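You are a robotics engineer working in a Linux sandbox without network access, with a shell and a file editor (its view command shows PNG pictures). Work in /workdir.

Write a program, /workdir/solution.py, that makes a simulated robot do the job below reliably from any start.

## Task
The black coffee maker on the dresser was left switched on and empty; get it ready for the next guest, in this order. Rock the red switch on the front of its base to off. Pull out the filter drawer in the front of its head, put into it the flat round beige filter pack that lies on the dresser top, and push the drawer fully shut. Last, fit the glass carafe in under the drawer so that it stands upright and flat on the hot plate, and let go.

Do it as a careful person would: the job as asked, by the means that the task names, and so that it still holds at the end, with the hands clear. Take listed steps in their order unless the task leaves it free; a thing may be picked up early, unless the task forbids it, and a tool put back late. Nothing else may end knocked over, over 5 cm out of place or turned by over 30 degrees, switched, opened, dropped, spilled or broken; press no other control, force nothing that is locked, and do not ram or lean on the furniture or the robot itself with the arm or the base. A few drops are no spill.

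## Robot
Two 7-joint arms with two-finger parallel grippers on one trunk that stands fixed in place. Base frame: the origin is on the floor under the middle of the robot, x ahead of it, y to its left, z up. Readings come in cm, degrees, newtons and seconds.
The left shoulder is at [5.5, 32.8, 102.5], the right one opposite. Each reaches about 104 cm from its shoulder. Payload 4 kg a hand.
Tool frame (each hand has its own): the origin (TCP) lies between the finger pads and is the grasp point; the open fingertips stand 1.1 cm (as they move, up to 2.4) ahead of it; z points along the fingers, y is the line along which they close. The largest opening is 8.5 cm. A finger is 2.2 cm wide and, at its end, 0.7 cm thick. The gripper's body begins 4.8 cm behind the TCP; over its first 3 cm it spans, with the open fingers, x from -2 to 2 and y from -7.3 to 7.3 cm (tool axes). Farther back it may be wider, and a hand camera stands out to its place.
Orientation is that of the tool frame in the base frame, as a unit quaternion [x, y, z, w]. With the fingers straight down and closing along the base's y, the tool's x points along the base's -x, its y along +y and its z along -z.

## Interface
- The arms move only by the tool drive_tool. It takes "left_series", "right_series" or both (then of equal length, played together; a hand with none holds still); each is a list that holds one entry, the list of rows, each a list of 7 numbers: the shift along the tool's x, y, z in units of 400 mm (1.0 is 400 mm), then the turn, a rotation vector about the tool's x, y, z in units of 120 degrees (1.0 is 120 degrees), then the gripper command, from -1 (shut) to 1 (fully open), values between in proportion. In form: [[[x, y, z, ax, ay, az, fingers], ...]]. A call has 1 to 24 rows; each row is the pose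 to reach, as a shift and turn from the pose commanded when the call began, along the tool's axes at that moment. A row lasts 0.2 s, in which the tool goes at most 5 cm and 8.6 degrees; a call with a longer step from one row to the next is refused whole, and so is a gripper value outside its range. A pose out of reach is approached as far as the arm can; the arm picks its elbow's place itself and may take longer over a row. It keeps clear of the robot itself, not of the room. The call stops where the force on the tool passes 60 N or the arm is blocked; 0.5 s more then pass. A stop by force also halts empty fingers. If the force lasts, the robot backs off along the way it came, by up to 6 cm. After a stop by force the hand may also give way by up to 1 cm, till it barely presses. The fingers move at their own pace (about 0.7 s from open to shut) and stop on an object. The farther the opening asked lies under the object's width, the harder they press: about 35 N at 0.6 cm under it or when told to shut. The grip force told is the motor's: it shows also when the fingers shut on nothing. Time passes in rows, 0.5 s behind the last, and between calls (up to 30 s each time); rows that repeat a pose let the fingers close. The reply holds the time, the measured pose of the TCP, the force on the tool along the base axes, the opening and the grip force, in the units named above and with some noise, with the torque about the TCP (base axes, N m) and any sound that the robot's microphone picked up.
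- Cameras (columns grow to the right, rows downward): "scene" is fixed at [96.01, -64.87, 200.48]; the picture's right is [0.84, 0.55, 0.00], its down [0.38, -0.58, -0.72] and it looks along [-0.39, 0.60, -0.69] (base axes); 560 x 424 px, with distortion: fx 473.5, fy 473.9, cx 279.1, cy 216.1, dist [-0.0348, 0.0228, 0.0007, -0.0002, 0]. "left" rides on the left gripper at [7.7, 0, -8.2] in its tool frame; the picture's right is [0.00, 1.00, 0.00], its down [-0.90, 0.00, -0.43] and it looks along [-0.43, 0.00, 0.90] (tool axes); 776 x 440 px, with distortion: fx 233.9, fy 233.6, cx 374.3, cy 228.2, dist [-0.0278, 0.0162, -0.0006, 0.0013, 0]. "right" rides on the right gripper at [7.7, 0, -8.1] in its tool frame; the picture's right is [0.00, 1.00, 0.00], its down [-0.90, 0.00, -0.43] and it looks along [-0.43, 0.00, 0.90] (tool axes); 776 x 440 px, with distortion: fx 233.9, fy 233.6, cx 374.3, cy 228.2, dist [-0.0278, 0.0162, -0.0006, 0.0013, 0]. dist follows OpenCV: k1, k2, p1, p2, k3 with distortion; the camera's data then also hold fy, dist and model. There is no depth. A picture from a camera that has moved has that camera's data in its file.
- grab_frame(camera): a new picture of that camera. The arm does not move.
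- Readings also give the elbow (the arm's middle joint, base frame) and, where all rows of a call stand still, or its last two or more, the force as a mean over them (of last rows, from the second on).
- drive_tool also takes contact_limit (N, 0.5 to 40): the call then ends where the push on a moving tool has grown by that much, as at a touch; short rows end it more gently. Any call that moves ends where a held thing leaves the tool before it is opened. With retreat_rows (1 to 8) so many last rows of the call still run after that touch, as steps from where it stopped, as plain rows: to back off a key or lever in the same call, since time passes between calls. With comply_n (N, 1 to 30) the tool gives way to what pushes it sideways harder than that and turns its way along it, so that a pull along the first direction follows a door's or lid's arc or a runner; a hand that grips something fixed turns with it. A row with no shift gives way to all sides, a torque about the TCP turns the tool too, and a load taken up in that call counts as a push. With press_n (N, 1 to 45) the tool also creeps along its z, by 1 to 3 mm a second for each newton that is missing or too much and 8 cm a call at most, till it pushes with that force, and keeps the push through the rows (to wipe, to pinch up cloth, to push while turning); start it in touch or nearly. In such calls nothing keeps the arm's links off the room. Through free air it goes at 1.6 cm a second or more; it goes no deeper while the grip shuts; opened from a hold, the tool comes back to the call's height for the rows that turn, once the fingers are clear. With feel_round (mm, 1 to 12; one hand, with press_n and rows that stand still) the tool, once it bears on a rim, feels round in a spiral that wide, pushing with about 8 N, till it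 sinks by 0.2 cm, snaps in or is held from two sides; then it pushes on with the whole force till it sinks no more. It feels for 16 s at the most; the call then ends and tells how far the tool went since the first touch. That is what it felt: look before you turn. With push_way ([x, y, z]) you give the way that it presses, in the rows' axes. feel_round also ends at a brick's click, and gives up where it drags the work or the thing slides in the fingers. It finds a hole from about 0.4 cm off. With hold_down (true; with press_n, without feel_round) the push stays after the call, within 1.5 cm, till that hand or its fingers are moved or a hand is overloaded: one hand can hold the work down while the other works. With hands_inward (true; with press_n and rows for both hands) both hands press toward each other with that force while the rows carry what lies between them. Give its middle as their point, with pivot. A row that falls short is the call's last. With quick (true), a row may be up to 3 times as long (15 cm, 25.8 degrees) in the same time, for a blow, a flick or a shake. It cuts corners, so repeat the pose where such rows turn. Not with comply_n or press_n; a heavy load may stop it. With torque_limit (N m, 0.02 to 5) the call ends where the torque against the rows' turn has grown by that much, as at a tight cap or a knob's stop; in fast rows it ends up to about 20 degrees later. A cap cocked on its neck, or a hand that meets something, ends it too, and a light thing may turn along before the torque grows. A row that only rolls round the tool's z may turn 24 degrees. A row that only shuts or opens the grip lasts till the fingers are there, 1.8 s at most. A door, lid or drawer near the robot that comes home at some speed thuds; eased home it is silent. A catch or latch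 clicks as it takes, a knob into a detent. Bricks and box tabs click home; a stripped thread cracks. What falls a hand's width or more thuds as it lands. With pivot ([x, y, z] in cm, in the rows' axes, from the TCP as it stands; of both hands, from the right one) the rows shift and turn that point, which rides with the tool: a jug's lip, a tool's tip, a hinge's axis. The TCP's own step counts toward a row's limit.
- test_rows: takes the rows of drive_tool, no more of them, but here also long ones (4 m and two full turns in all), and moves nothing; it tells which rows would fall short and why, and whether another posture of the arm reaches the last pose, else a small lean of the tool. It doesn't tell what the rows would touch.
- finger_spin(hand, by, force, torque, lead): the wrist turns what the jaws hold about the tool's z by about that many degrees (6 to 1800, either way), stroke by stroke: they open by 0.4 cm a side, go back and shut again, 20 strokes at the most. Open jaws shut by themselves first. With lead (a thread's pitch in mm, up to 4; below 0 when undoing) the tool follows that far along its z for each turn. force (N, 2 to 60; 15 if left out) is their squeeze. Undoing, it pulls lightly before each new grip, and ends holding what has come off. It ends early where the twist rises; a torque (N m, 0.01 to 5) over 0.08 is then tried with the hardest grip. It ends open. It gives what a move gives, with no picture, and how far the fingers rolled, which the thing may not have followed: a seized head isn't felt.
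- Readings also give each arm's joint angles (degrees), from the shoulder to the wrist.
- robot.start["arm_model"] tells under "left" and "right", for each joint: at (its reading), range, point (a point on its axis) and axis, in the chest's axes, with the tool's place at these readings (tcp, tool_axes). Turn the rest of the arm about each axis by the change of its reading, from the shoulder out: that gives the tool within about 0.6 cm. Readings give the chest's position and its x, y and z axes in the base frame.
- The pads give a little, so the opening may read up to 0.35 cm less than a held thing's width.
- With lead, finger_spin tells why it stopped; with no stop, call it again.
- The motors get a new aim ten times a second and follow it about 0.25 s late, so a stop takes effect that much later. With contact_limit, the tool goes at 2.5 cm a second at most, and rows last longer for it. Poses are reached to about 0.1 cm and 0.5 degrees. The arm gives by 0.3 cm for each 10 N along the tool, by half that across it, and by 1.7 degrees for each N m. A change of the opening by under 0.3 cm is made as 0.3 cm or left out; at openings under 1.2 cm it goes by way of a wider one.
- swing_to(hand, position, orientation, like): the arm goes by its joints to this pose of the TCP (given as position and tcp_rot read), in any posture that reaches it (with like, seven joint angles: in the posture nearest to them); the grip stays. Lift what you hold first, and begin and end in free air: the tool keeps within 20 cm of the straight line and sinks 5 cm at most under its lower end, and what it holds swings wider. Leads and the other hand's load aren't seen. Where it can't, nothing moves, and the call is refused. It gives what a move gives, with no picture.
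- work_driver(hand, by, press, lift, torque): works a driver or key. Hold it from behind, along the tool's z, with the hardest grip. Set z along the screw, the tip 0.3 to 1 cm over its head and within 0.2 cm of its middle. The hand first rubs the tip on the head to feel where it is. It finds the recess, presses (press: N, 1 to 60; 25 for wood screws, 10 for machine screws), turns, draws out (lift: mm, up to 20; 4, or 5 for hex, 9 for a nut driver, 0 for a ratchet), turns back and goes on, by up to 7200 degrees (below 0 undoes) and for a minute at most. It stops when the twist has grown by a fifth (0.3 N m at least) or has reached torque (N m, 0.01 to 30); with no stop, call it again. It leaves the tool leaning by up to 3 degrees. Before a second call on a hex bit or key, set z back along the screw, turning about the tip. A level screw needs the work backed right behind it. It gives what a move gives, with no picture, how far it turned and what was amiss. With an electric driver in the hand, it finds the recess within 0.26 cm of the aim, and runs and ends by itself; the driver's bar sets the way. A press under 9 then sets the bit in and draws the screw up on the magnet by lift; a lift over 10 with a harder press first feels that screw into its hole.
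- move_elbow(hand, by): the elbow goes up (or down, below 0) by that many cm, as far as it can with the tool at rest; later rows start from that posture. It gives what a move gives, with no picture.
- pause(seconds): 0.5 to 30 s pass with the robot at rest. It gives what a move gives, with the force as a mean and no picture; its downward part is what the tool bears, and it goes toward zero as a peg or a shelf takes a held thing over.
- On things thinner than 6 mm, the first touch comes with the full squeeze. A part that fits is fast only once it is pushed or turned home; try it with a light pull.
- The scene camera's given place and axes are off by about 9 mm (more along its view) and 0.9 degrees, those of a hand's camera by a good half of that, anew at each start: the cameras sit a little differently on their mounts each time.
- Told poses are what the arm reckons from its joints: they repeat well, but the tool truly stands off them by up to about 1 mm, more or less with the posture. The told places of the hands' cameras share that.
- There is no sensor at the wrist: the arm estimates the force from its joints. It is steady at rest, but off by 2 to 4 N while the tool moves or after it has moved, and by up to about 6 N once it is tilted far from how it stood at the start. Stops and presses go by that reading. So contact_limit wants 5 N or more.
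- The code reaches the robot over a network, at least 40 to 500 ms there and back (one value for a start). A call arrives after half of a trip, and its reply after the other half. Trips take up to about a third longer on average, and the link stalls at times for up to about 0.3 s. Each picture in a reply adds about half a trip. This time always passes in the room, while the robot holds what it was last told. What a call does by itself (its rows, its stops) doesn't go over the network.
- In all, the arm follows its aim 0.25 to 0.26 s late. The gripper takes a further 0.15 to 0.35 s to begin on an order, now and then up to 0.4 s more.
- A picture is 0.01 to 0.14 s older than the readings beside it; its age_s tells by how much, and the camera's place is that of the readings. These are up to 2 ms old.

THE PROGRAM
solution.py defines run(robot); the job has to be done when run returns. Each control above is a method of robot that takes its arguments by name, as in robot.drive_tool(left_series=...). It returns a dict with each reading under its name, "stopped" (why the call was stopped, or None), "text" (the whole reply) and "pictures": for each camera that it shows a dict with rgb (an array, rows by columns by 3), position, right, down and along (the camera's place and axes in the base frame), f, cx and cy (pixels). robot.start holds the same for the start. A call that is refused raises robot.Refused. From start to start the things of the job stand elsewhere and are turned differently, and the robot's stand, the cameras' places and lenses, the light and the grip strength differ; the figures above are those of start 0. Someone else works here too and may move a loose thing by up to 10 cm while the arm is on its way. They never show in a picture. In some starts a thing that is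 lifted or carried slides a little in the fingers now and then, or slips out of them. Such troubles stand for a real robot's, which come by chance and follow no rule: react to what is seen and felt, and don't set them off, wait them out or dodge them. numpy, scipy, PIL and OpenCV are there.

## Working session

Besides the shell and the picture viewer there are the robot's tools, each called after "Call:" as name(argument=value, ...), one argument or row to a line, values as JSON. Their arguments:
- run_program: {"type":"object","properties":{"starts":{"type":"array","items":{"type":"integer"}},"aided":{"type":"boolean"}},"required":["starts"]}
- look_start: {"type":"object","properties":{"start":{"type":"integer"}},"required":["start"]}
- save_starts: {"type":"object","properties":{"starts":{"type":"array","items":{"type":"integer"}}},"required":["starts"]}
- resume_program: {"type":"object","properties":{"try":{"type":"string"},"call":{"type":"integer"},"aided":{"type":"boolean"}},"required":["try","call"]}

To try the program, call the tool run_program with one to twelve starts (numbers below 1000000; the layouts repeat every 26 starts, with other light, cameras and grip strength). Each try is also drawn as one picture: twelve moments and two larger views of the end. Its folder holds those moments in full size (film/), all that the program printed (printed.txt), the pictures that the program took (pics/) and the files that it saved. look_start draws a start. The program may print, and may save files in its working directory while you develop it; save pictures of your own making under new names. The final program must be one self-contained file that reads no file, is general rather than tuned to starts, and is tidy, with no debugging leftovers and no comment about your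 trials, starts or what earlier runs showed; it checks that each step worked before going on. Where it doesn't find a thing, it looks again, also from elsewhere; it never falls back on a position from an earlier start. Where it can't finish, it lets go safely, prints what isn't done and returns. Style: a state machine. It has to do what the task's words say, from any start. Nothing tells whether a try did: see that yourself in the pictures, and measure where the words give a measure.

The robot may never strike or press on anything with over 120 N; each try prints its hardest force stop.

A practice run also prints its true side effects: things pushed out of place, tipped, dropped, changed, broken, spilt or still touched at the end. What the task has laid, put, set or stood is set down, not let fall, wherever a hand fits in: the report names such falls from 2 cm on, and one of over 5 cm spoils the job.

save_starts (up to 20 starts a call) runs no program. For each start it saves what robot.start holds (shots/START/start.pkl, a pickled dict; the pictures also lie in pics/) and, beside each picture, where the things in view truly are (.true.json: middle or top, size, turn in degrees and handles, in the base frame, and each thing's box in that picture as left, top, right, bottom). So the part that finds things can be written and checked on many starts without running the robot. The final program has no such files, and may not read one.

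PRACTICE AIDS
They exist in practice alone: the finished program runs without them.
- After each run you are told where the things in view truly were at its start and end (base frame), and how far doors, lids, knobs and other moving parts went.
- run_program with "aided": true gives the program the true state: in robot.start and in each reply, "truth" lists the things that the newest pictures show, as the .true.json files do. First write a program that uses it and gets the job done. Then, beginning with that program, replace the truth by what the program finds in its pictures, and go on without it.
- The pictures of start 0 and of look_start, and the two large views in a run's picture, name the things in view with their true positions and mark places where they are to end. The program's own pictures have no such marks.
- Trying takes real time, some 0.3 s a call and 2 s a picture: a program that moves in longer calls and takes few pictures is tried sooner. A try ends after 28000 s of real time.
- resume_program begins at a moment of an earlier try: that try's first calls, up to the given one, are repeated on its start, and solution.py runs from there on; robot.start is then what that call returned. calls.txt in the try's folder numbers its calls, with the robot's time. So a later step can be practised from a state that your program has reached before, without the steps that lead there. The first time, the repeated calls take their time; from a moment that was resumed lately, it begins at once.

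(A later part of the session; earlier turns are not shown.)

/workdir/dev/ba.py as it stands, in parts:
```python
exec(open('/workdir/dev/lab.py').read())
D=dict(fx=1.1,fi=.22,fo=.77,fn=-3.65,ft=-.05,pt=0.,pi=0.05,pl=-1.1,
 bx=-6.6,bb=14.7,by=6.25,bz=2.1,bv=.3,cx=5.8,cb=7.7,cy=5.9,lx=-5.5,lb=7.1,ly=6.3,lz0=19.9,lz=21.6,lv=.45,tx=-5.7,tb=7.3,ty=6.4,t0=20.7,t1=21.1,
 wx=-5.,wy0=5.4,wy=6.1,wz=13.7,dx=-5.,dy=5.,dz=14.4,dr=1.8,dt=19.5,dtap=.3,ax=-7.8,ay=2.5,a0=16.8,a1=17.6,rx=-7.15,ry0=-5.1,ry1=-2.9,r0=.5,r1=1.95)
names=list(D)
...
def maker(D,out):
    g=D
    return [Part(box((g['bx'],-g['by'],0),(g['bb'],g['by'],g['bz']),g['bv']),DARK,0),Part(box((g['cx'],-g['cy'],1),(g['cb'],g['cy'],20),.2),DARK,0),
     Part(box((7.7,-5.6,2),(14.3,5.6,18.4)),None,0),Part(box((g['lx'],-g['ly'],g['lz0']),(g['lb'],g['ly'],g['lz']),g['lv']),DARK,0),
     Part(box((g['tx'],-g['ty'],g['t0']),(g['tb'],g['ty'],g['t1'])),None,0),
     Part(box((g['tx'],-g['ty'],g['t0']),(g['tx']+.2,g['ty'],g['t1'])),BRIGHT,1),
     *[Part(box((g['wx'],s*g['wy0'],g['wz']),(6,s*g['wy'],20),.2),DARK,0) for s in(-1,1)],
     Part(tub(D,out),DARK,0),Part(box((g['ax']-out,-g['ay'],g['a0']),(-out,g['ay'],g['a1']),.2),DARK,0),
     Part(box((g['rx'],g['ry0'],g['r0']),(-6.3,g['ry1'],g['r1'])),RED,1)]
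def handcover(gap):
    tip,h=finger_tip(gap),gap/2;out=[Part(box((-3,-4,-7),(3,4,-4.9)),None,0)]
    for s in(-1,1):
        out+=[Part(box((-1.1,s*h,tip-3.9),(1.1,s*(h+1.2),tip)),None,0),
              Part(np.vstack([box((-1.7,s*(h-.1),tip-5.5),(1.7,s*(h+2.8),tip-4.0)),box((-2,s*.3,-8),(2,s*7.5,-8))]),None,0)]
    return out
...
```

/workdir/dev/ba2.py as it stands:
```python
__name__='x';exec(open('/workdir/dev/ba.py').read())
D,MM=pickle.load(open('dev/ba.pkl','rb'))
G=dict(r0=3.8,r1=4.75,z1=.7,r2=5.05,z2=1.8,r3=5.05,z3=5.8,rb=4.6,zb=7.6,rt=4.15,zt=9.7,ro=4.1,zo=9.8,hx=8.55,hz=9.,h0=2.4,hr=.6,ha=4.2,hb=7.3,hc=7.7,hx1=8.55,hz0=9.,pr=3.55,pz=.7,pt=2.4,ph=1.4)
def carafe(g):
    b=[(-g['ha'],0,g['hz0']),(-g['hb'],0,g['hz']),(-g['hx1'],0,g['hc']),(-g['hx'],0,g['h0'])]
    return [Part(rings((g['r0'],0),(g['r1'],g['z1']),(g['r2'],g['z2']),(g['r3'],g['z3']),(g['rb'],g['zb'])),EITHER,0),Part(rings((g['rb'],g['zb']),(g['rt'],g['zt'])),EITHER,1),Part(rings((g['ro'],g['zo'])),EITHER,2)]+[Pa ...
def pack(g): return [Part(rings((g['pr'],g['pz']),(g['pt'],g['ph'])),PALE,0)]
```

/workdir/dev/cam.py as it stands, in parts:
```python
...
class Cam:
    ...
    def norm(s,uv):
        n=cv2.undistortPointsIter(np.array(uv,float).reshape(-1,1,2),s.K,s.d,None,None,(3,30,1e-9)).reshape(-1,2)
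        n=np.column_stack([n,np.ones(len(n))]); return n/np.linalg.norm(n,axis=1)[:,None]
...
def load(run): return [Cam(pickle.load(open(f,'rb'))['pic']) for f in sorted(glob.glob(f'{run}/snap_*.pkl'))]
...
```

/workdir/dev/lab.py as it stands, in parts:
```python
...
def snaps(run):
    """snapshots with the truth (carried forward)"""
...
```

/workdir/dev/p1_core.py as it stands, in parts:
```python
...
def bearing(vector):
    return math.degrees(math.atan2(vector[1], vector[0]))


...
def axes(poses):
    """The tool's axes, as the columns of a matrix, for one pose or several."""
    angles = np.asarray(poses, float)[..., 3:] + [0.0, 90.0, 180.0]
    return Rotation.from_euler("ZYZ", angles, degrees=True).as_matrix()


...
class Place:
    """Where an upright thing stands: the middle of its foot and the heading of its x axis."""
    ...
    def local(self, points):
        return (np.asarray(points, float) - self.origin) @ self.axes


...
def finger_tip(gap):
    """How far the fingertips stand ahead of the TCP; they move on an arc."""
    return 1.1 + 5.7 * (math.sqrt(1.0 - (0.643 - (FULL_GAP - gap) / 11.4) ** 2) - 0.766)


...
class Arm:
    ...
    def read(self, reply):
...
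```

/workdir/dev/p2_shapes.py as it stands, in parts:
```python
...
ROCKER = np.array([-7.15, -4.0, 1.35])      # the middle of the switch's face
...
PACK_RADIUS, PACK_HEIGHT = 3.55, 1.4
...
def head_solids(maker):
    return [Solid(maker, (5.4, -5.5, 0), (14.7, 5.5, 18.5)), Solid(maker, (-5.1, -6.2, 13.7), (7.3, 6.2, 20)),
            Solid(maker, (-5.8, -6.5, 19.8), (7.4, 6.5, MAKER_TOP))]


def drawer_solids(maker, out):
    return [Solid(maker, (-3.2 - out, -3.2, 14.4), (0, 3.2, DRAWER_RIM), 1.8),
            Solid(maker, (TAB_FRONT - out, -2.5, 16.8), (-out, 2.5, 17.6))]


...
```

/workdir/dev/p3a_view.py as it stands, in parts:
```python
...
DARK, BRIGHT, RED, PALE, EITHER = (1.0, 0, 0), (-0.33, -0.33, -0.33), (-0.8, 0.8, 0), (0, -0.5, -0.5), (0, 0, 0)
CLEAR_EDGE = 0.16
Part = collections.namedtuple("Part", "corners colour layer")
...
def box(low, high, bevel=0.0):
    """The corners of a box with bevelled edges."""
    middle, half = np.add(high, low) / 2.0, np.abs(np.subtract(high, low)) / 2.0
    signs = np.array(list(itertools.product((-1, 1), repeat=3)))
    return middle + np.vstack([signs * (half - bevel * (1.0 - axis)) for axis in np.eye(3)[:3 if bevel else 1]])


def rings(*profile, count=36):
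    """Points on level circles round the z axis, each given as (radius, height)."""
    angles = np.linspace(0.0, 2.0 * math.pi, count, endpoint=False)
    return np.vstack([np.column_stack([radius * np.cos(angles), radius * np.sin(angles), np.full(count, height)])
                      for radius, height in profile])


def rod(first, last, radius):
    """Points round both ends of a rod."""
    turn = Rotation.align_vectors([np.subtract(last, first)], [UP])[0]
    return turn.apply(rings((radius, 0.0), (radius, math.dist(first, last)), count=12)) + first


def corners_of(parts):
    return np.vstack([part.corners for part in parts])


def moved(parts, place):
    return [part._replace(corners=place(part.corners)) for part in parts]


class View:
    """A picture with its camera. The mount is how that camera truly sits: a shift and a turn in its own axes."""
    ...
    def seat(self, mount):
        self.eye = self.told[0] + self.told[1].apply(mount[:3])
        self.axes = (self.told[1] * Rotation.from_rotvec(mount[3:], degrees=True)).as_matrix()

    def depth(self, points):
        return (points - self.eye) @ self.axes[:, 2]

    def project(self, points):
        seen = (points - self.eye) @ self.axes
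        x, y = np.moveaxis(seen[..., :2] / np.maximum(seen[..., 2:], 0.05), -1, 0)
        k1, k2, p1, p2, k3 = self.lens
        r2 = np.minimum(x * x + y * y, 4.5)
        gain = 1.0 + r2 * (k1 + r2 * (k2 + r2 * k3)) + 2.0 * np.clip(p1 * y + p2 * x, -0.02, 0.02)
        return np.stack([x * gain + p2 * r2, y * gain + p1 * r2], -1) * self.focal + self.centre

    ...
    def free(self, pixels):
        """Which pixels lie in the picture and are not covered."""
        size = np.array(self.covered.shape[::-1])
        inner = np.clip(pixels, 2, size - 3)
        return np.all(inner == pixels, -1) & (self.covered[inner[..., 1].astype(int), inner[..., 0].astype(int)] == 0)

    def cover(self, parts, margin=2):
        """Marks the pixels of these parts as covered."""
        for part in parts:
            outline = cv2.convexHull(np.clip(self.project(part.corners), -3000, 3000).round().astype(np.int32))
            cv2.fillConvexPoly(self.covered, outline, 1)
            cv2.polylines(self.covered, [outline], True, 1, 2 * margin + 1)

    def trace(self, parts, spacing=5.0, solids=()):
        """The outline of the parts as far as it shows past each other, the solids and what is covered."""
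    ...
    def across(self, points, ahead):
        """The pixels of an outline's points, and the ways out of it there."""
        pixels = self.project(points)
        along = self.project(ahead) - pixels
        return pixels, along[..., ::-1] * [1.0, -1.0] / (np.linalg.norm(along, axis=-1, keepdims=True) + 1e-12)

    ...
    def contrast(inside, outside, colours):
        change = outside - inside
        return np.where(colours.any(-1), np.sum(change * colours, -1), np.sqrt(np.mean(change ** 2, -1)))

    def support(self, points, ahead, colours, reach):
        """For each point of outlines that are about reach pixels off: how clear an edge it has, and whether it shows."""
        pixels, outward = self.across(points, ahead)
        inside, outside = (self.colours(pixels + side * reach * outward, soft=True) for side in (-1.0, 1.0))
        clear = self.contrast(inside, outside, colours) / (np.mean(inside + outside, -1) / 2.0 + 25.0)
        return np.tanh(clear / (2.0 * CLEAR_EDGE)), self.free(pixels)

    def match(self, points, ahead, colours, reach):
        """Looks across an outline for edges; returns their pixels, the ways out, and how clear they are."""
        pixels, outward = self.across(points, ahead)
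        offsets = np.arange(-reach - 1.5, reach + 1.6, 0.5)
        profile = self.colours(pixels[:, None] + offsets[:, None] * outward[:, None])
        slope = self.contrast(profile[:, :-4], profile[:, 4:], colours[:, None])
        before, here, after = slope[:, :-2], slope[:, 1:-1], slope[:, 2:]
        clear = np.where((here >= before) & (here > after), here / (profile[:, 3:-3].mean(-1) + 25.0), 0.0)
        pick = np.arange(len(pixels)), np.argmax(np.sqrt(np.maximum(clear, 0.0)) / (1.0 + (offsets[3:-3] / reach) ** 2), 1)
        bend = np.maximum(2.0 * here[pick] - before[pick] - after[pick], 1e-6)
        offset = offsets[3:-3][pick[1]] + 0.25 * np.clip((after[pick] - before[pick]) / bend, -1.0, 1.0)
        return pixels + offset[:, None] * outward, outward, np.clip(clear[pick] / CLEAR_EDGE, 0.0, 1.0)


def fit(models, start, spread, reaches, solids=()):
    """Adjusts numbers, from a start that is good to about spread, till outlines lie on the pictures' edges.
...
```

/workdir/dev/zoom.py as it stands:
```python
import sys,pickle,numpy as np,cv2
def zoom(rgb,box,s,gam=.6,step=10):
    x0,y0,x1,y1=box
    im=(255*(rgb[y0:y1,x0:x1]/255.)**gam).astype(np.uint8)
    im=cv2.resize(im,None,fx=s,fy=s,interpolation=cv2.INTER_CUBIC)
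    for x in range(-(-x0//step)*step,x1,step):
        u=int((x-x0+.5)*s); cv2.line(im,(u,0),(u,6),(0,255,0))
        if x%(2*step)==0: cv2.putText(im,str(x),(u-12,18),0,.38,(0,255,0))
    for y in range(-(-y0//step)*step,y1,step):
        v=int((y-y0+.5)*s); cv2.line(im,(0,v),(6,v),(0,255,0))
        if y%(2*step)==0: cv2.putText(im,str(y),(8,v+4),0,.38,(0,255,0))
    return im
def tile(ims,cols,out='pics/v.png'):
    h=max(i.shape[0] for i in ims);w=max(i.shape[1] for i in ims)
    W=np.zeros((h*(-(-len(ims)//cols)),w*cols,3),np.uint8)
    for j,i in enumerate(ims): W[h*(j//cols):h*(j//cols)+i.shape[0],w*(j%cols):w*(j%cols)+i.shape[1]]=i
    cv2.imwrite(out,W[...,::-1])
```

View /workdir/pics/v.png

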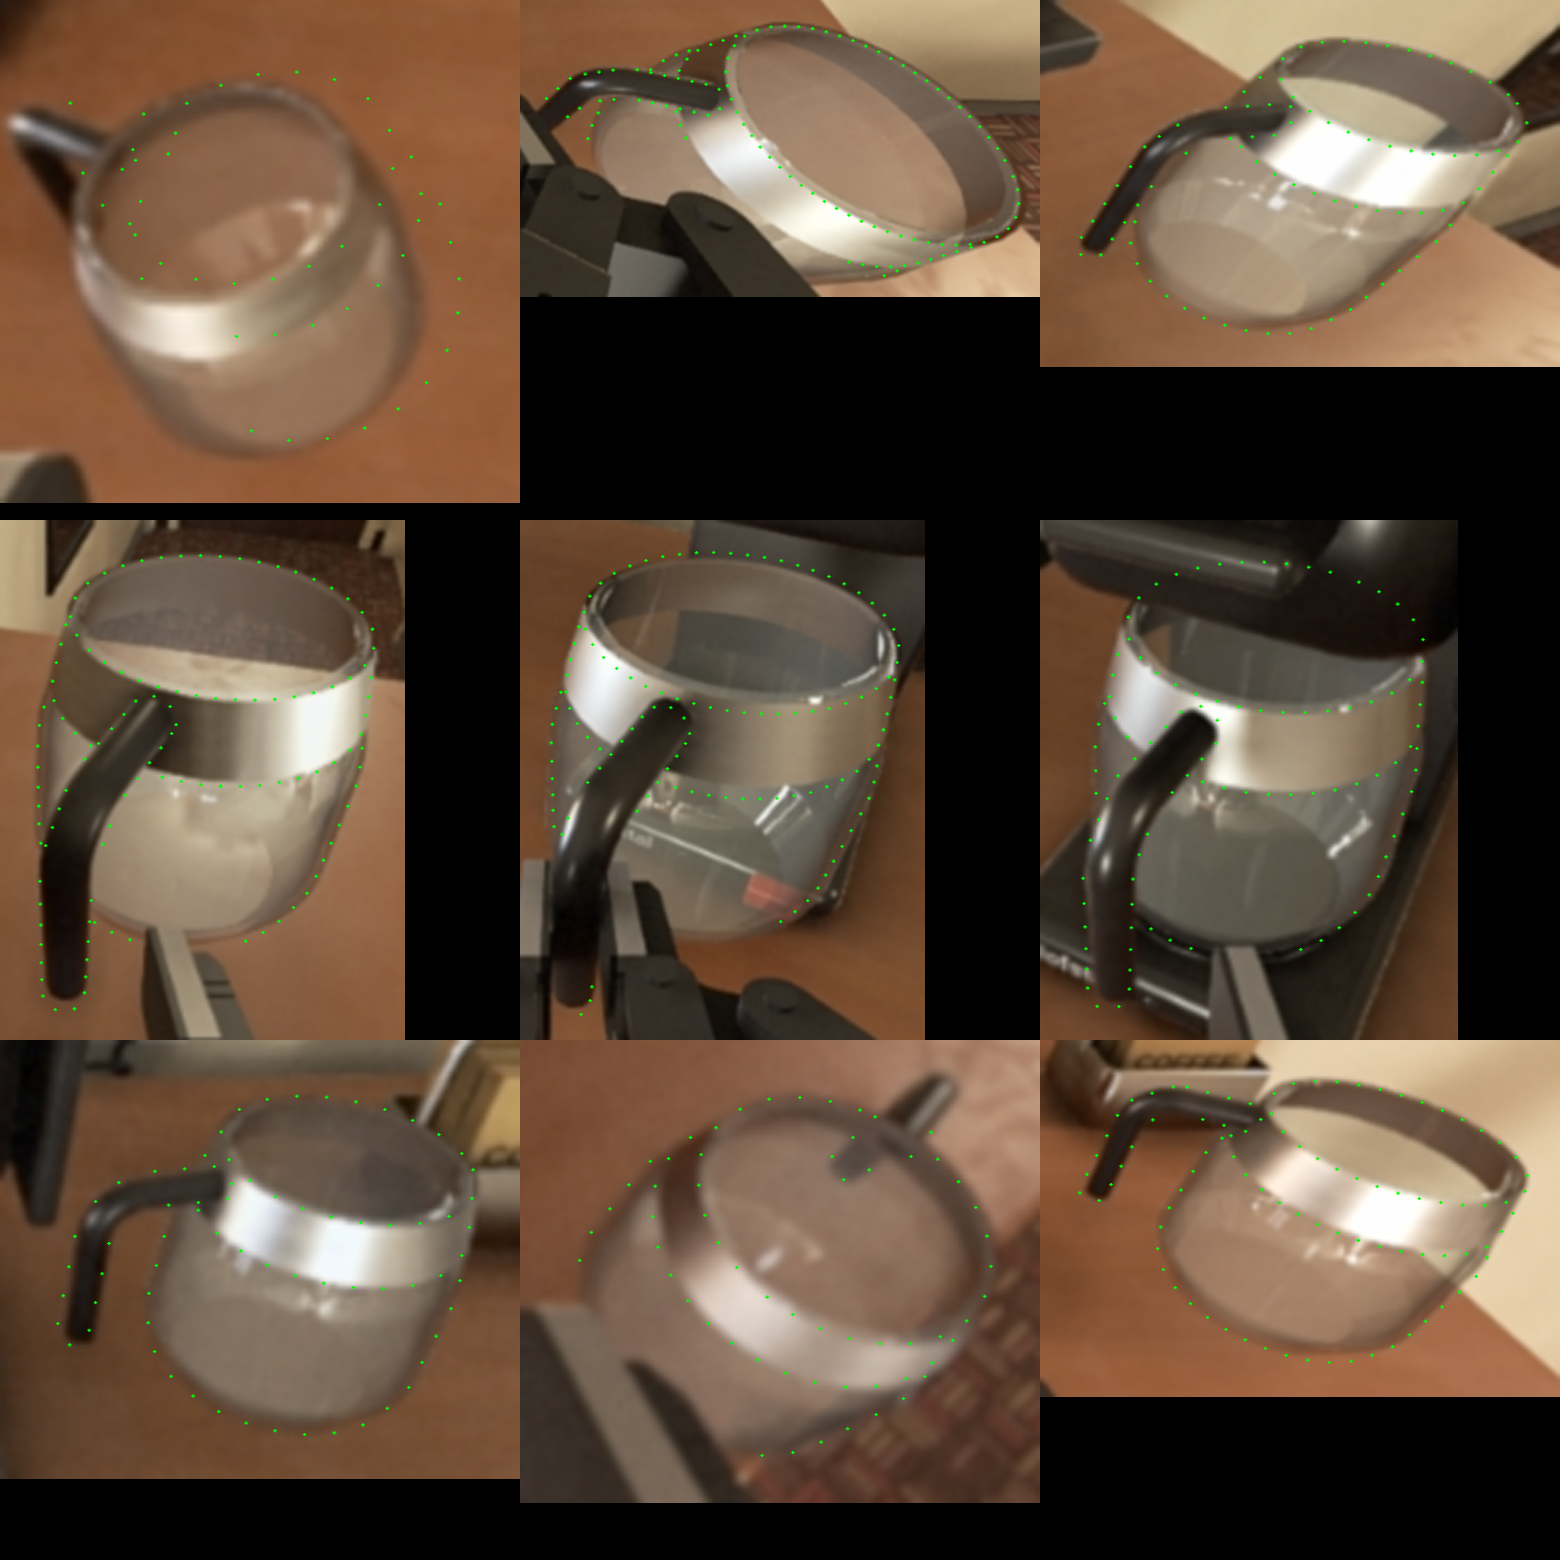

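```bash
cd /workdir; export OMP_NUM_THREADS=1; python - <<'E'
s=open('dev/ba.py').read()
s=s.replace("Part(box((g['bx'],-g['by'],0),(g['bb'],g['by'],g['bz']),g['bv']),DARK,0)","Part(np.vstack([box((g['bx'],-g['by'],0),(g['bb'],g['by'],0)),box((g['bx1'],-g['by1'],g['bz']),(g['bb'],g['by1'],g['bz']))]),DARK,0)").replace("bx=-6.6,bb=14.7,by=6.25,bz=2.1,bv=.3","bx=-6.5,bb=14.6,by=6.3,bz=2.,bx1=-6.2,by1=6.2")
s=s.replace("fx=1.1,fi=.22,fo=.77,fn=-3.65,ft=-.05","fx=1.15,fi=.15,fo=.66,fn=-3.77,ft=-.3").replace("dr=1.8","dr=2.1").replace("dx=-5.,dy=5.,","dx=-4.9,dy=5.1,")
open('dev/ba.py','w').write(s)
E
python dev/ba.py | tail -15 | head -1; cat > /tmp/z.py <<'E'
exec(open('/workdir/dev/ba2.py').read())
names=list(G);items=[]
for (run,h),m in MM.items():
    for d in snaps(run):
        if d['cam']!=h or d.get('held') or 'tool' not in d or 'M' not in d: continue
        v=View(d['pic'],m);v.cover(moved(handcover(d['gap']),d['tool']),3)
        sol=head_solids(d['M'])+drawer_solids(d['M'],d['out'])
        if 'coffee carafe' in d['names'] and d['tilt']<1 and np.linalg.norm(v.eye-d['C'].origin)<40: items.append((v,lambda g,d=d:moved(carafe(g),d['C'].at),sol))
        if 'regular coffee filter pack' in d['names'] and d['M'].local(d['P'].origin)[2]<1 and np.linalg.norm(v.eye-d['P'].origin)<40: items.append((v,lambda g,d=d:moved(pack(g),d['P'].at),sol))
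print(len(items))
for it in range(3):
    rows=[]
    for v,mk,sol in items:
        parts=mk(G);tr=v.trace(parts,solids=sol);c=corners_of(parts)
        if len(tr.blend)<10: continue
        found,o,clear=v.match(tr.blend@c,tr.ahead@c,tr.colours,3 if it<2 else 2);f=lambda c:np.sum((v.project(tr.blend@c)-found)*o,1);r=f(c)
        rows.append((np.column_stack([(f(corners_of(mk({**G,n:G[n]+.01})))-r)/.01 for n in names]),r,clear**2))
    J,r,w=[np.concatenate(x) for x in zip(*rows)];x=np.zeros(len(names));P=np.eye(len(x))*300
    for _ in range(8):
        e=r+J@x;W=w/(1+(e/1.)**2)**2;x=x-np.linalg.solve((J.T*W)@J+P,(J.T*W)@e+P@x)
    for j,n in enumerate(names):G[n]+=x[j]
    print(np.median(np.abs(e)[w>.9]).round(2),{k:round(float(v),2) for k,v in G.items()})
E
python /tmp/z.py
```

```text
0.31 {'fx': 1.17, 'fi': 0.14, 'fo': 0.65, 'fn': -3.79, 'ft': -0.34, 'pt': 0.0, 'pi': 0.05, 'pl': -1.1, 'bx': -6.63, 'bb': 14.47, 'by': 5.97, 'bz': 1.82, 'bx1': -5.85, 'by1': 6.25, 'cx': 5.89, 'cb': 7.69, 'cy': 5.92, 'lx': -5.56, 'lb': 7.09, 'ly': 6.19, 'lz0': 20.04, 'lz': 21.57, 'lv': 0.34, 'tx': -5.69, 'tb': 7.3, 'ty': 6.37, 't0': 20.77, 't1': 21.07, 'wx': -4.78, 'wy0': 5.32, 'wy': 6.06, 'wz': 13.83, 'dx': -4.92, 'dy': 5.21, 'dz': 14.45, 'dr': 2.31, 'dt': 19.37, 'dtap': 0.2, 'ax': -7.75, 'ay': 2.43, 'a0': 16.77, 'a1': 17.59, 'rx': -7.06, 'ry0': -5.06, 'ry1': -2.89, 'r0': 0.56, 'r1': 1.9}
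343
0.66 {'r0': 3.91, 'r1': 4.65, 'z1': 0.7, 'r2': 5.09, 'z2': 1.82, 'r3': 5.06, 'z3': 5.85, 'rb': 4.63, 'zb': 7.72, 'rt': 4.16, 'zt': 9.7, 'ro': 4.13, 'zo': 9.77, 'hx': 8.31, 'hz': 8.92, 'h0': 2.53, 'hr': 0.57, 'ha': 4.23, 'hb': 7.42, 'hc': 7.84, 'hx1': 8.55, 'hz0': 9.01, 'pr': 3.76, 'pz': 0.75, 'pt': 2.4, 'ph': 1.4}
0.63 {'r0': 3.98, 'r1': 4.57, 'z1': 0.7, 'r2': 5.11, 'z2': 1.88, 'r3': 5.05, 'z3': 5.89, 'rb': 4.65, 'zb': 7.76, 'rt': 4.16, 'zt': 9.7, 'ro': 4.14, 'zo': 9.77, 'hx': 8.3, 'hz': 8.88, 'h0': 2.54, 'hr': 0.57, 'ha': 4.26, 'hb': 7.5, 'hc': 7.89, 'hx1': 8.56, 'hz0': 9.03, 'pr': 3.78, 'pz': 0.74, 'pt': 2.4, 'ph': 1.4}
0.57 {'r0': 3.97, 'r1': 4.53, 'z1': 0.68, 'r2': 5.11, 'z2': 1.92, 'r3': 5.05, 'z3': 5.91, 'rb': 4.65, 'zb': 7.76, 'rt': 4.16, 'zt': 9.7, 'ro': 4.14, 'zo': 9.76, 'hx': 8.3, 'hz': 8.87, 'h0': 2.54, 'hr': 0.57, 'ha': 4.27, 'hb': 7.55, 'hc': 7.89, 'hx1': 8.56, 'hz0': 9.03, 'pr': 3.78, 'pz': 0.74, 'pt': 2.4, 'ph': 1.4}
```

```bash
cd /workdir; python - <<'E'
s=open('dev/p3a_view.py').read()
s=s.replace('''def moved(parts, place):
    return [part._replace(corners=place(part.corners)) for part in parts]
''','''def posed(points, poses):
    """Points turned and shifted by one pose [x, y, z, yaw, pitch, roll], or by each of several."""
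    poses = np.asarray(poses, float)
    turns = Rotation.from_euler("ZYX", poses[..., 3:6], degrees=True).as_matrix()
    return points @ np.swapaxes(turns, -1, -2) + poses[..., None, :3]


def placed(parts, frame, pose=np.zeros(6)):
    """The parts at a pose in a frame, which is a function from its own points to those of the room."""
    corners = np.split(frame(posed(corners_of(parts), pose)), np.cumsum([len(part.corners) for part in parts]))
    return [part._replace(corners=points) for part, points in zip(parts, corners)]


def grid(step, *ranges):
    """All poses within these ranges of their first numbers, at this step (one for all, or one each)."""
    ranges = list(ranges) + [(0.0, 0.0)] * (6 - len(ranges))
    lines = [np.arange(low, high + 1e-6, pace) for (low, high), pace in zip(ranges, np.resize(step, 6))]
    return np.stack(np.meshgrid(*lines), -1).reshape(-1, 6)
''')
a=s.index("    def support(self");b=s.index("    def match(self")
s=s[:a]+'''    def support(self, points, ahead, colours, slack):
        """For each point of outlines that may be off by slack (cm), how clear an edge it has; 0 if it doesn't show."""
        pixels, outward = self.across(points, ahead)
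        reach = np.clip(slack * self.focal[0] / np.maximum(self.depth(points), 1.0), 1.5, 12.0)[..., None]
        inside, outside = (self.colours(pixels + side * reach * outward, soft=True) for side in (-1.0, 1.0))
        before, after = (self.colours(pixels + side * reach * outward[..., ::-1] * [1, -1], soft=True) for side in (-1, 1))
        scale = 2.0 * CLEAR_EDGE * ((inside + outside).mean(-1) / 2.0 + 25.0)
        along = self.contrast(before, after, np.zeros(3))
        return (np.tanh(self.contrast(inside, outside, colours) / scale) - 0.7 * np.tanh(along / scale)) * self.free(pixels)

    def search(self, parts, frame, poses, slack, solids=()):
        """The best of these poses, which must be alike enough for the parts to show the same outline, and its score."""
        trace, corners = self.trace(placed(parts, frame, poses[len(poses) // 2]), 7.0, solids), corners_of(parts)
        pick = slice(None, None, len(trace.blend) // 120 + 1)
        points, ahead = (frame(posed(blend[pick] @ corners, poses)) for blend in trace[:2])
        scores = self.support(points, ahead, trace.colours[pick], slack).sum(1) / (points.shape[1] + 8.0)
        return poses[np.argmax(scores)], scores.max()

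'''+s[b:]
open('dev/p3a_view.py','w').write(s)
E
cat > dev/p3b_models.py <<'E'


# ---------------------------------------------------------------- how the things look

def finger_parts(gap):
    """The light upper faces of the fingers, in the tool frame."""
    tip, half = finger_tip(gap), gap / 2.0
    return [Part(box((1.17, side * (half + 0.14), tip - 3.79), (1.17, side * (half + 0.65), tip - 0.34)), BRIGHT, 0)
            for side in (-1, 1)]


def hand_parts(gap):
    """All of the hand that its camera sees."""
    tip, half = finger_tip(gap), gap / 2.0
    shapes = [box((-3, -4, -7), (3, 4, -4.9))]
    for side in (-1, 1):
        shapes += [box((-1.1, side * half, tip - 3.9), (1.1, side * (half + 1.2), tip - 0.1)),
                   np.vstack([box((-1.7, side * (half - 0.1), tip - 5.5), (1.7, side * (half + 2.8), tip - 4.0)),
                              box((-2, side * 0.3, -8), (2, side * 7.5, -8))])]
    return [Part(corners, None, 0) for corners in shapes]


BODY_PARTS = [
    Part(np.vstack([box((-6.6, -6.05, 0), (14.5, 6.05, 0)), box((-5.9, -6.25, 1.85), (14.5, 6.25, 1.85))]), DARK, 0),
    Part(box((5.9, -5.92, 1), (7.7, 5.92, 20), 0.2), DARK, 0),
    Part(box((7.7, -5.6, 2), (14.3, 5.6, 18.4)), None, 0),
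    Part(box((-4.8, 5.32, 13.83), (6, 6.06, 20), 0.2), DARK, 0),
    Part(box((-4.8, -6.06, 13.83), (6, -5.32, 20), 0.2), DARK, 0),
    Part(box((-5.56, -6.19, 20.04), (7.09, 6.19, 21.57), 0.34), DARK, 0),
    Part(box((-5.69, -6.37, 20.77), (7.3, 6.37, 21.07)), None, 0),
    Part(box((-5.69, -6.37, 20.77), (-5.49, 6.37, 21.07)), BRIGHT, 1),
    Part(box((-7.06, -5.06, 0.56), (-6.3, -2.89, 1.9)), RED, 1)]
DRAWER_PARTS = [
    Part(np.vstack([rings((2.1, 14.45), (2.3, 19.37), count=12) + [x, y, 0] for x in (-2.62, 2.62) for y in (-2.9, 2.9)]),
         DARK, 0),
    Part(box((-7.75, -2.43, 16.77), (0, 2.43, 17.59), 0.2), DARK, 0)]
PACK_PARTS = [Part(rings((3.78, 0.74), (2.4, PACK_HEIGHT)), PALE, 0)]
GLASS_PARTS = [Part(rings((3.97, 0.0), (4.55, 0.68), (5.1, 1.92), (5.05, 5.9), (4.65, 7.76)), EITHER, 0),
               Part(rings((4.65, 7.76), (4.16, 9.7)), EITHER, 1), Part(rings((4.14, 9.76)), EITHER, 2)]
HANDLE_LINE = [(-4.27, 0, 9.03), (-7.55, 0, 8.87), (-8.56, 0, 7.89), (-8.3, 0, 2.54)]
HANDLE_PARTS = [Part(rod(first, last, 0.57), DARK, 3) for first, last in zip(HANDLE_LINE, HANDLE_LINE[1:])]
CARAFE_PARTS = GLASS_PARTS + HANDLE_PARTS


def maker_parts(out):
    return BODY_PARTS + [part._replace(corners=part.corners - [out, 0.0, 0.0]) for part in DRAWER_PARTS]


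def arcs(*rows):
    """Points, points just ahead of them and colours on level arcs round -x: (radius, height, half angle, colour)."""
    pieces = []
    for radius, height, half, colour in rows:
        angles = np.radians(180.0 - np.arange(7.5 - half, half, 15.0))
        pieces.append(np.hstack([np.column_stack([radius * np.cos(at), radius * np.sin(at), np.full(len(at), height)])
                                 for at in (angles, angles - 0.01)] + [np.tile(colour, (len(angles), 1))]))
    return np.split(np.vstack(pieces), 3, axis=1)


PACK_ARCS = arcs((3.78, 0.74, 180, PALE))
CARAFE_ARCS = arcs((4.14, 9.76, 180, EITHER), (4.65, 7.76, 75, EITHER), (5.0, 1.7, 90, PALE))
E
cat > dev/p3c_sight.py <<'E'


# ---------------------------------------------------------------- finding the things

MOUNT_SPREAD = [0.8, 0.8, 1.2, 0.6, 0.6, 0.6]


def share(quality, least=12):
    """How well an outline fits, from 0 to 1; one with few points counts for less."""
    return quality.sum() / (len(quality) + least / 3.0) if len(quality) >= least else 0.0


def seat_by_fingers(view, hand, gap):
    """A first mount for a hand's camera, from where its own fingers show."""
    def frame(points):
        return (points + view.told[1].apply([0.0, 0.0, 0.0]))
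    parts = placed(finger_parts(gap), lambda points: (hand(points) - view.eye) @ view.axes)
    shift, _ = view.search(parts, lambda points: points @ view.axes.T + view.eye,
                           grid([0.12, 0.12, 0.25, 1, 1, 1], (-1.68, 1.68), (-1.68, 1.68), (-3.0, 3.0)), 0.12)
    return np.r_[-shift[:3], 0.0, 0.0, 0.0]


def red_spots(view):
    """The middles of the patches that are clearly red, the reddest first."""
    red, green, blue = np.moveaxis(view.soft, -1, 0)
    redness = (red - 2.0 * green + blue) / (red + 40.0) * (view.covered == 0)
    peaks = np.argwhere((redness == cv2.dilate(redness, np.ones((15, 15), np.uint8))) & (redness > 0.25))
    spots = []
    for row, column in sorted(peaks.tolist(), key=lambda peak: -redness[tuple(peak)])[:4]:
        labels = cv2.connectedComponents((redness > 0.6 * redness[row, column]).astype(np.uint8))[1]
        spots.append(np.argwhere(labels == labels[row, column]).mean(0)[::-1])
    return spots


def find_maker(view):
    """The machine's place and how well it fits, from its red switch: at what distance and turn does the rest fit?"""
    tries = []
    for spot, turn in itertools.product(red_spots(view), range(-75, 76, 6)):
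        ray = view.ray(spot)
        front = Place(view.eye, bearing(ray) + turn)
        poses = np.pad(np.outer(np.geomspace(25.0, 110.0, 100), ray @ front.axes) - ROCKER, ((0, 0), (0, 3)))
        pose, score = view.search(maker_parts(0.0), front.at, poses, 0.6)
        tries.append((score, Place(front.at(pose[:3]), front.yaw)))
    fits = [fit_maker(view, place, 0.0, [2.0, 2.0, 2.0, 4.0, 0.0]) for _, place in sorted(tries, key=lambda t: -t[0])[:4]]
    return max(fits, key=lambda result: result[2], default=(None, 0.0, 0.0))


def maker_model(place):
    """From the numbers x, y, z, turn and out to the machine's parts."""
    return lambda numbers: placed(maker_parts(numbers[4]), place.at, np.r_[numbers[:4], 0.0, 0.0])


def fit_maker(view, place, out, spread, solids=()):
    numbers, _, quality = fit([(view, maker_model(place))], [0.0, 0.0, 0.0, 0.0, out], spread, (6, 4, 2.5, 2), solids)
    return Place(place.at(numbers[:3]), place.yaw + numbers[3]), numbers[4], share(quality, 40)


def round_things(view, maker, spots, ring, count, slack):
    """The spots of the machine's frame at which a round thing's arcs fit best."""
    points, ahead, colours = ring
    spots = spots[view.free(view.project(maker.at(spots[:, :3] + [0, 0, points[0, 2]]))) | True]
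    pixels = view.project(maker.at(spots[:, :3] + [0.0, 0.0, points[0, 2]]))
    spots = spots[np.all((pixels > -20) & (pixels < np.array(view.covered.shape[::-1]) + 20), 1)]
    away = spots[:, :3] - maker.local(view.eye)
    spots[:, 3] = np.degrees(np.arctan2(away[:, 1], away[:, 0]))
    if not len(spots):
        return []
    scores = view.support(maker.at(posed(points, spots)), maker.at(posed(ahead, spots)), colours, slack).mean(1)
    best = []
    for _ in range(count):
        best.append((spots[np.argmax(scores)], scores.max()))
        scores[np.linalg.norm(spots[:, :3] - best[-1][0][:3], axis=1) < 2.0] = -1.0
    return best
E
cat > /tmp/t1.py <<'E'
exec(open('/workdir/dev/lab.py').read())
D,MM=pickle.load(open('dev/ba.pkl','rb'))
runs=['020_start%d'%i for i in(3,6,7,9,10,24)]+['018_start17','018_start22','016_start5','016_start19']
for run in runs:
    for d in [d for d in snaps(run) if 'find_maker' in d['tag']]:
        T=Rotation.from_quat(d['quat']).as_matrix();hand=lambda p:p@T.T+d['position']
        t=time.time();v=View(d['pic'],np.zeros(6));m=seat_by_fingers(v,hand,d['gap'])
        def mk(n): v.seat(n);return placed(finger_parts(d['gap']),hand)
        m2,_,q=fit([(v,mk)],m,[.3,.3,.4,0,0,0],(4,2));v.seat(m2);t1=time.time()-t
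        v.cover(placed(hand_parts(d['gap']),hand));t=time.time();P,o,s=find_maker(v)
        print(run,d['cam'],m2[:3],q.mean().round(2),MM.get((run,d['cam']),np.zeros(6))[:3],'|',P and d['M'].local(P.origin),P and round(P.yaw-d['M'].yaw,1),round(s,2),len(red_spots(v)),'%.1f %.1f'%(t1,time.time()-t))
E
export OMP_NUM_THREADS=1; python /tmp/t1.py
```

```text
020_start3 left [ 0.32 -0.28  0.61] 0.87 [ 0.37 -0.29  0.62] | [ 0.28 -0.06  0.18] 0.8 0.73 1 0.5 0.2
020_start3 right [ 0.05 -0.17 -0.38] 0.83 [-0.09 -0.05 -0.43] | [-0.48  0.82 -0.19] 0.4 0.7 4 0.4 0.6
020_start6 left [ 0.46  0.01 -0.12] 0.89 [ 0.46 -0.04 -0.2 ] | [0.16 0.11 0.14] 0.6 0.64 1 0.5 0.2
020_start6 right [-0.46  0.41 -0.72] 0.88 [-0.44  0.31 -0.65] | [ 0.86  0.94 -0.25] 0.5 0.58 4 0.4 0.5
020_start7 left [-0.26  0.47 -1.77] 0.89 [-0.29  0.37 -1.67] | [0.52 0.24 0.3 ] 1.0 0.69 1 0.4 0.2
020_start7 right [ 0.42 -0.59  1.48] 0.82 [0. 0. 0.] | [0.15 0.85 0.2 ] -0.2 0.67 4 0.5 0.5
020_start9 left [ 0.65 -0.06  0.75] 0.83 [ 0.64 -0.13  0.8 ] | [ 0.12 -0.54 -0.01] -1.4 0.6 4 0.4 0.5
020_start9 right [ 0.49 -0.47  0.08] 0.86 [ 0.53 -0.41  0.11] | [-0.15  0.13 -0.64] -0.3 0.57 4 0.5 0.6
020_start10 left [-0.02 -0.13  1.03] 0.89 [-0.06 -0.16  1.04] | [ 0.09  0.12 -0.07] 0.1 0.78 1 0.4 0.2
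020_start10 right [-0.48  0.03  0.11] 0.83 [0. 0. 0.] | [-0.01  0.83  0.51] 0.9 0.66 4 0.4 0.6
020_start24 left [ 0.08 -0.21  0.27] 0.97 [ 0.12 -0.24  0.36] | [ 0.01 -0.09  0.2 ] 0.6 0.62 4 0.5 0.6
020_start24 right [ 0.41 -0.24  0.87] 0.81 [0. 0. 0.] | [-0.38  1.08  0.23] 1.3 0.67 4 0.4 0.5
018_start17 left [ 0.34  0.38 -0.22] 0.93 [ 0.43  0.37 -0.21] | [ 0.03 -0.62  0.09] 0.0 0.68 1 0.4 0.1
018_start17 right [-0.18 -0.14  0.53] 0.83 [ 0.65 -0.23  0.61] | [ 0.56 -0.5  -0.3 ] -0.4 0.62 4 0.5 0.6
018_start22 left [0.05 0.12 0.62] 0.91 [0. 0. 0.] | [-22.23  90.34  17.99] -34.1 0.25 4 0.4 0.4
018_start22 right [ 0.37 -0.12 -0.63] 0.87 [ 0.33 -0.18 -0.6 ] | [-46.86  69.03   1.97] 89.9 0.26 4 0.4 0.5
016_start5 left [ 0.19  0.38 -0.95] 0.83 [ 0.28  0.47 -0.96] | [-0.21 -0.45 -0.49] 1.0 0.55 4 0.5 0.5
016_start5 right [0.25 0.27 0.18] 0.91 [0. 0. 0.] | [ 0.27 -0.1  -0.67] -0.1 0.62 4 0.4 0.6
016_start19 left [0.28 0.24 0.14] 0.89 [0.19 0.18 0.22] | [ 0.15 -0.29  0.35] 0.2 0.65 1 0.4 0.2
016_start19 right [-0.17 -0.33 -0.14] 0.97 [0. 0. 0.] | [ 0.71  0.38 -0.13] 0.2 0.66 4 0.5 0.6
```

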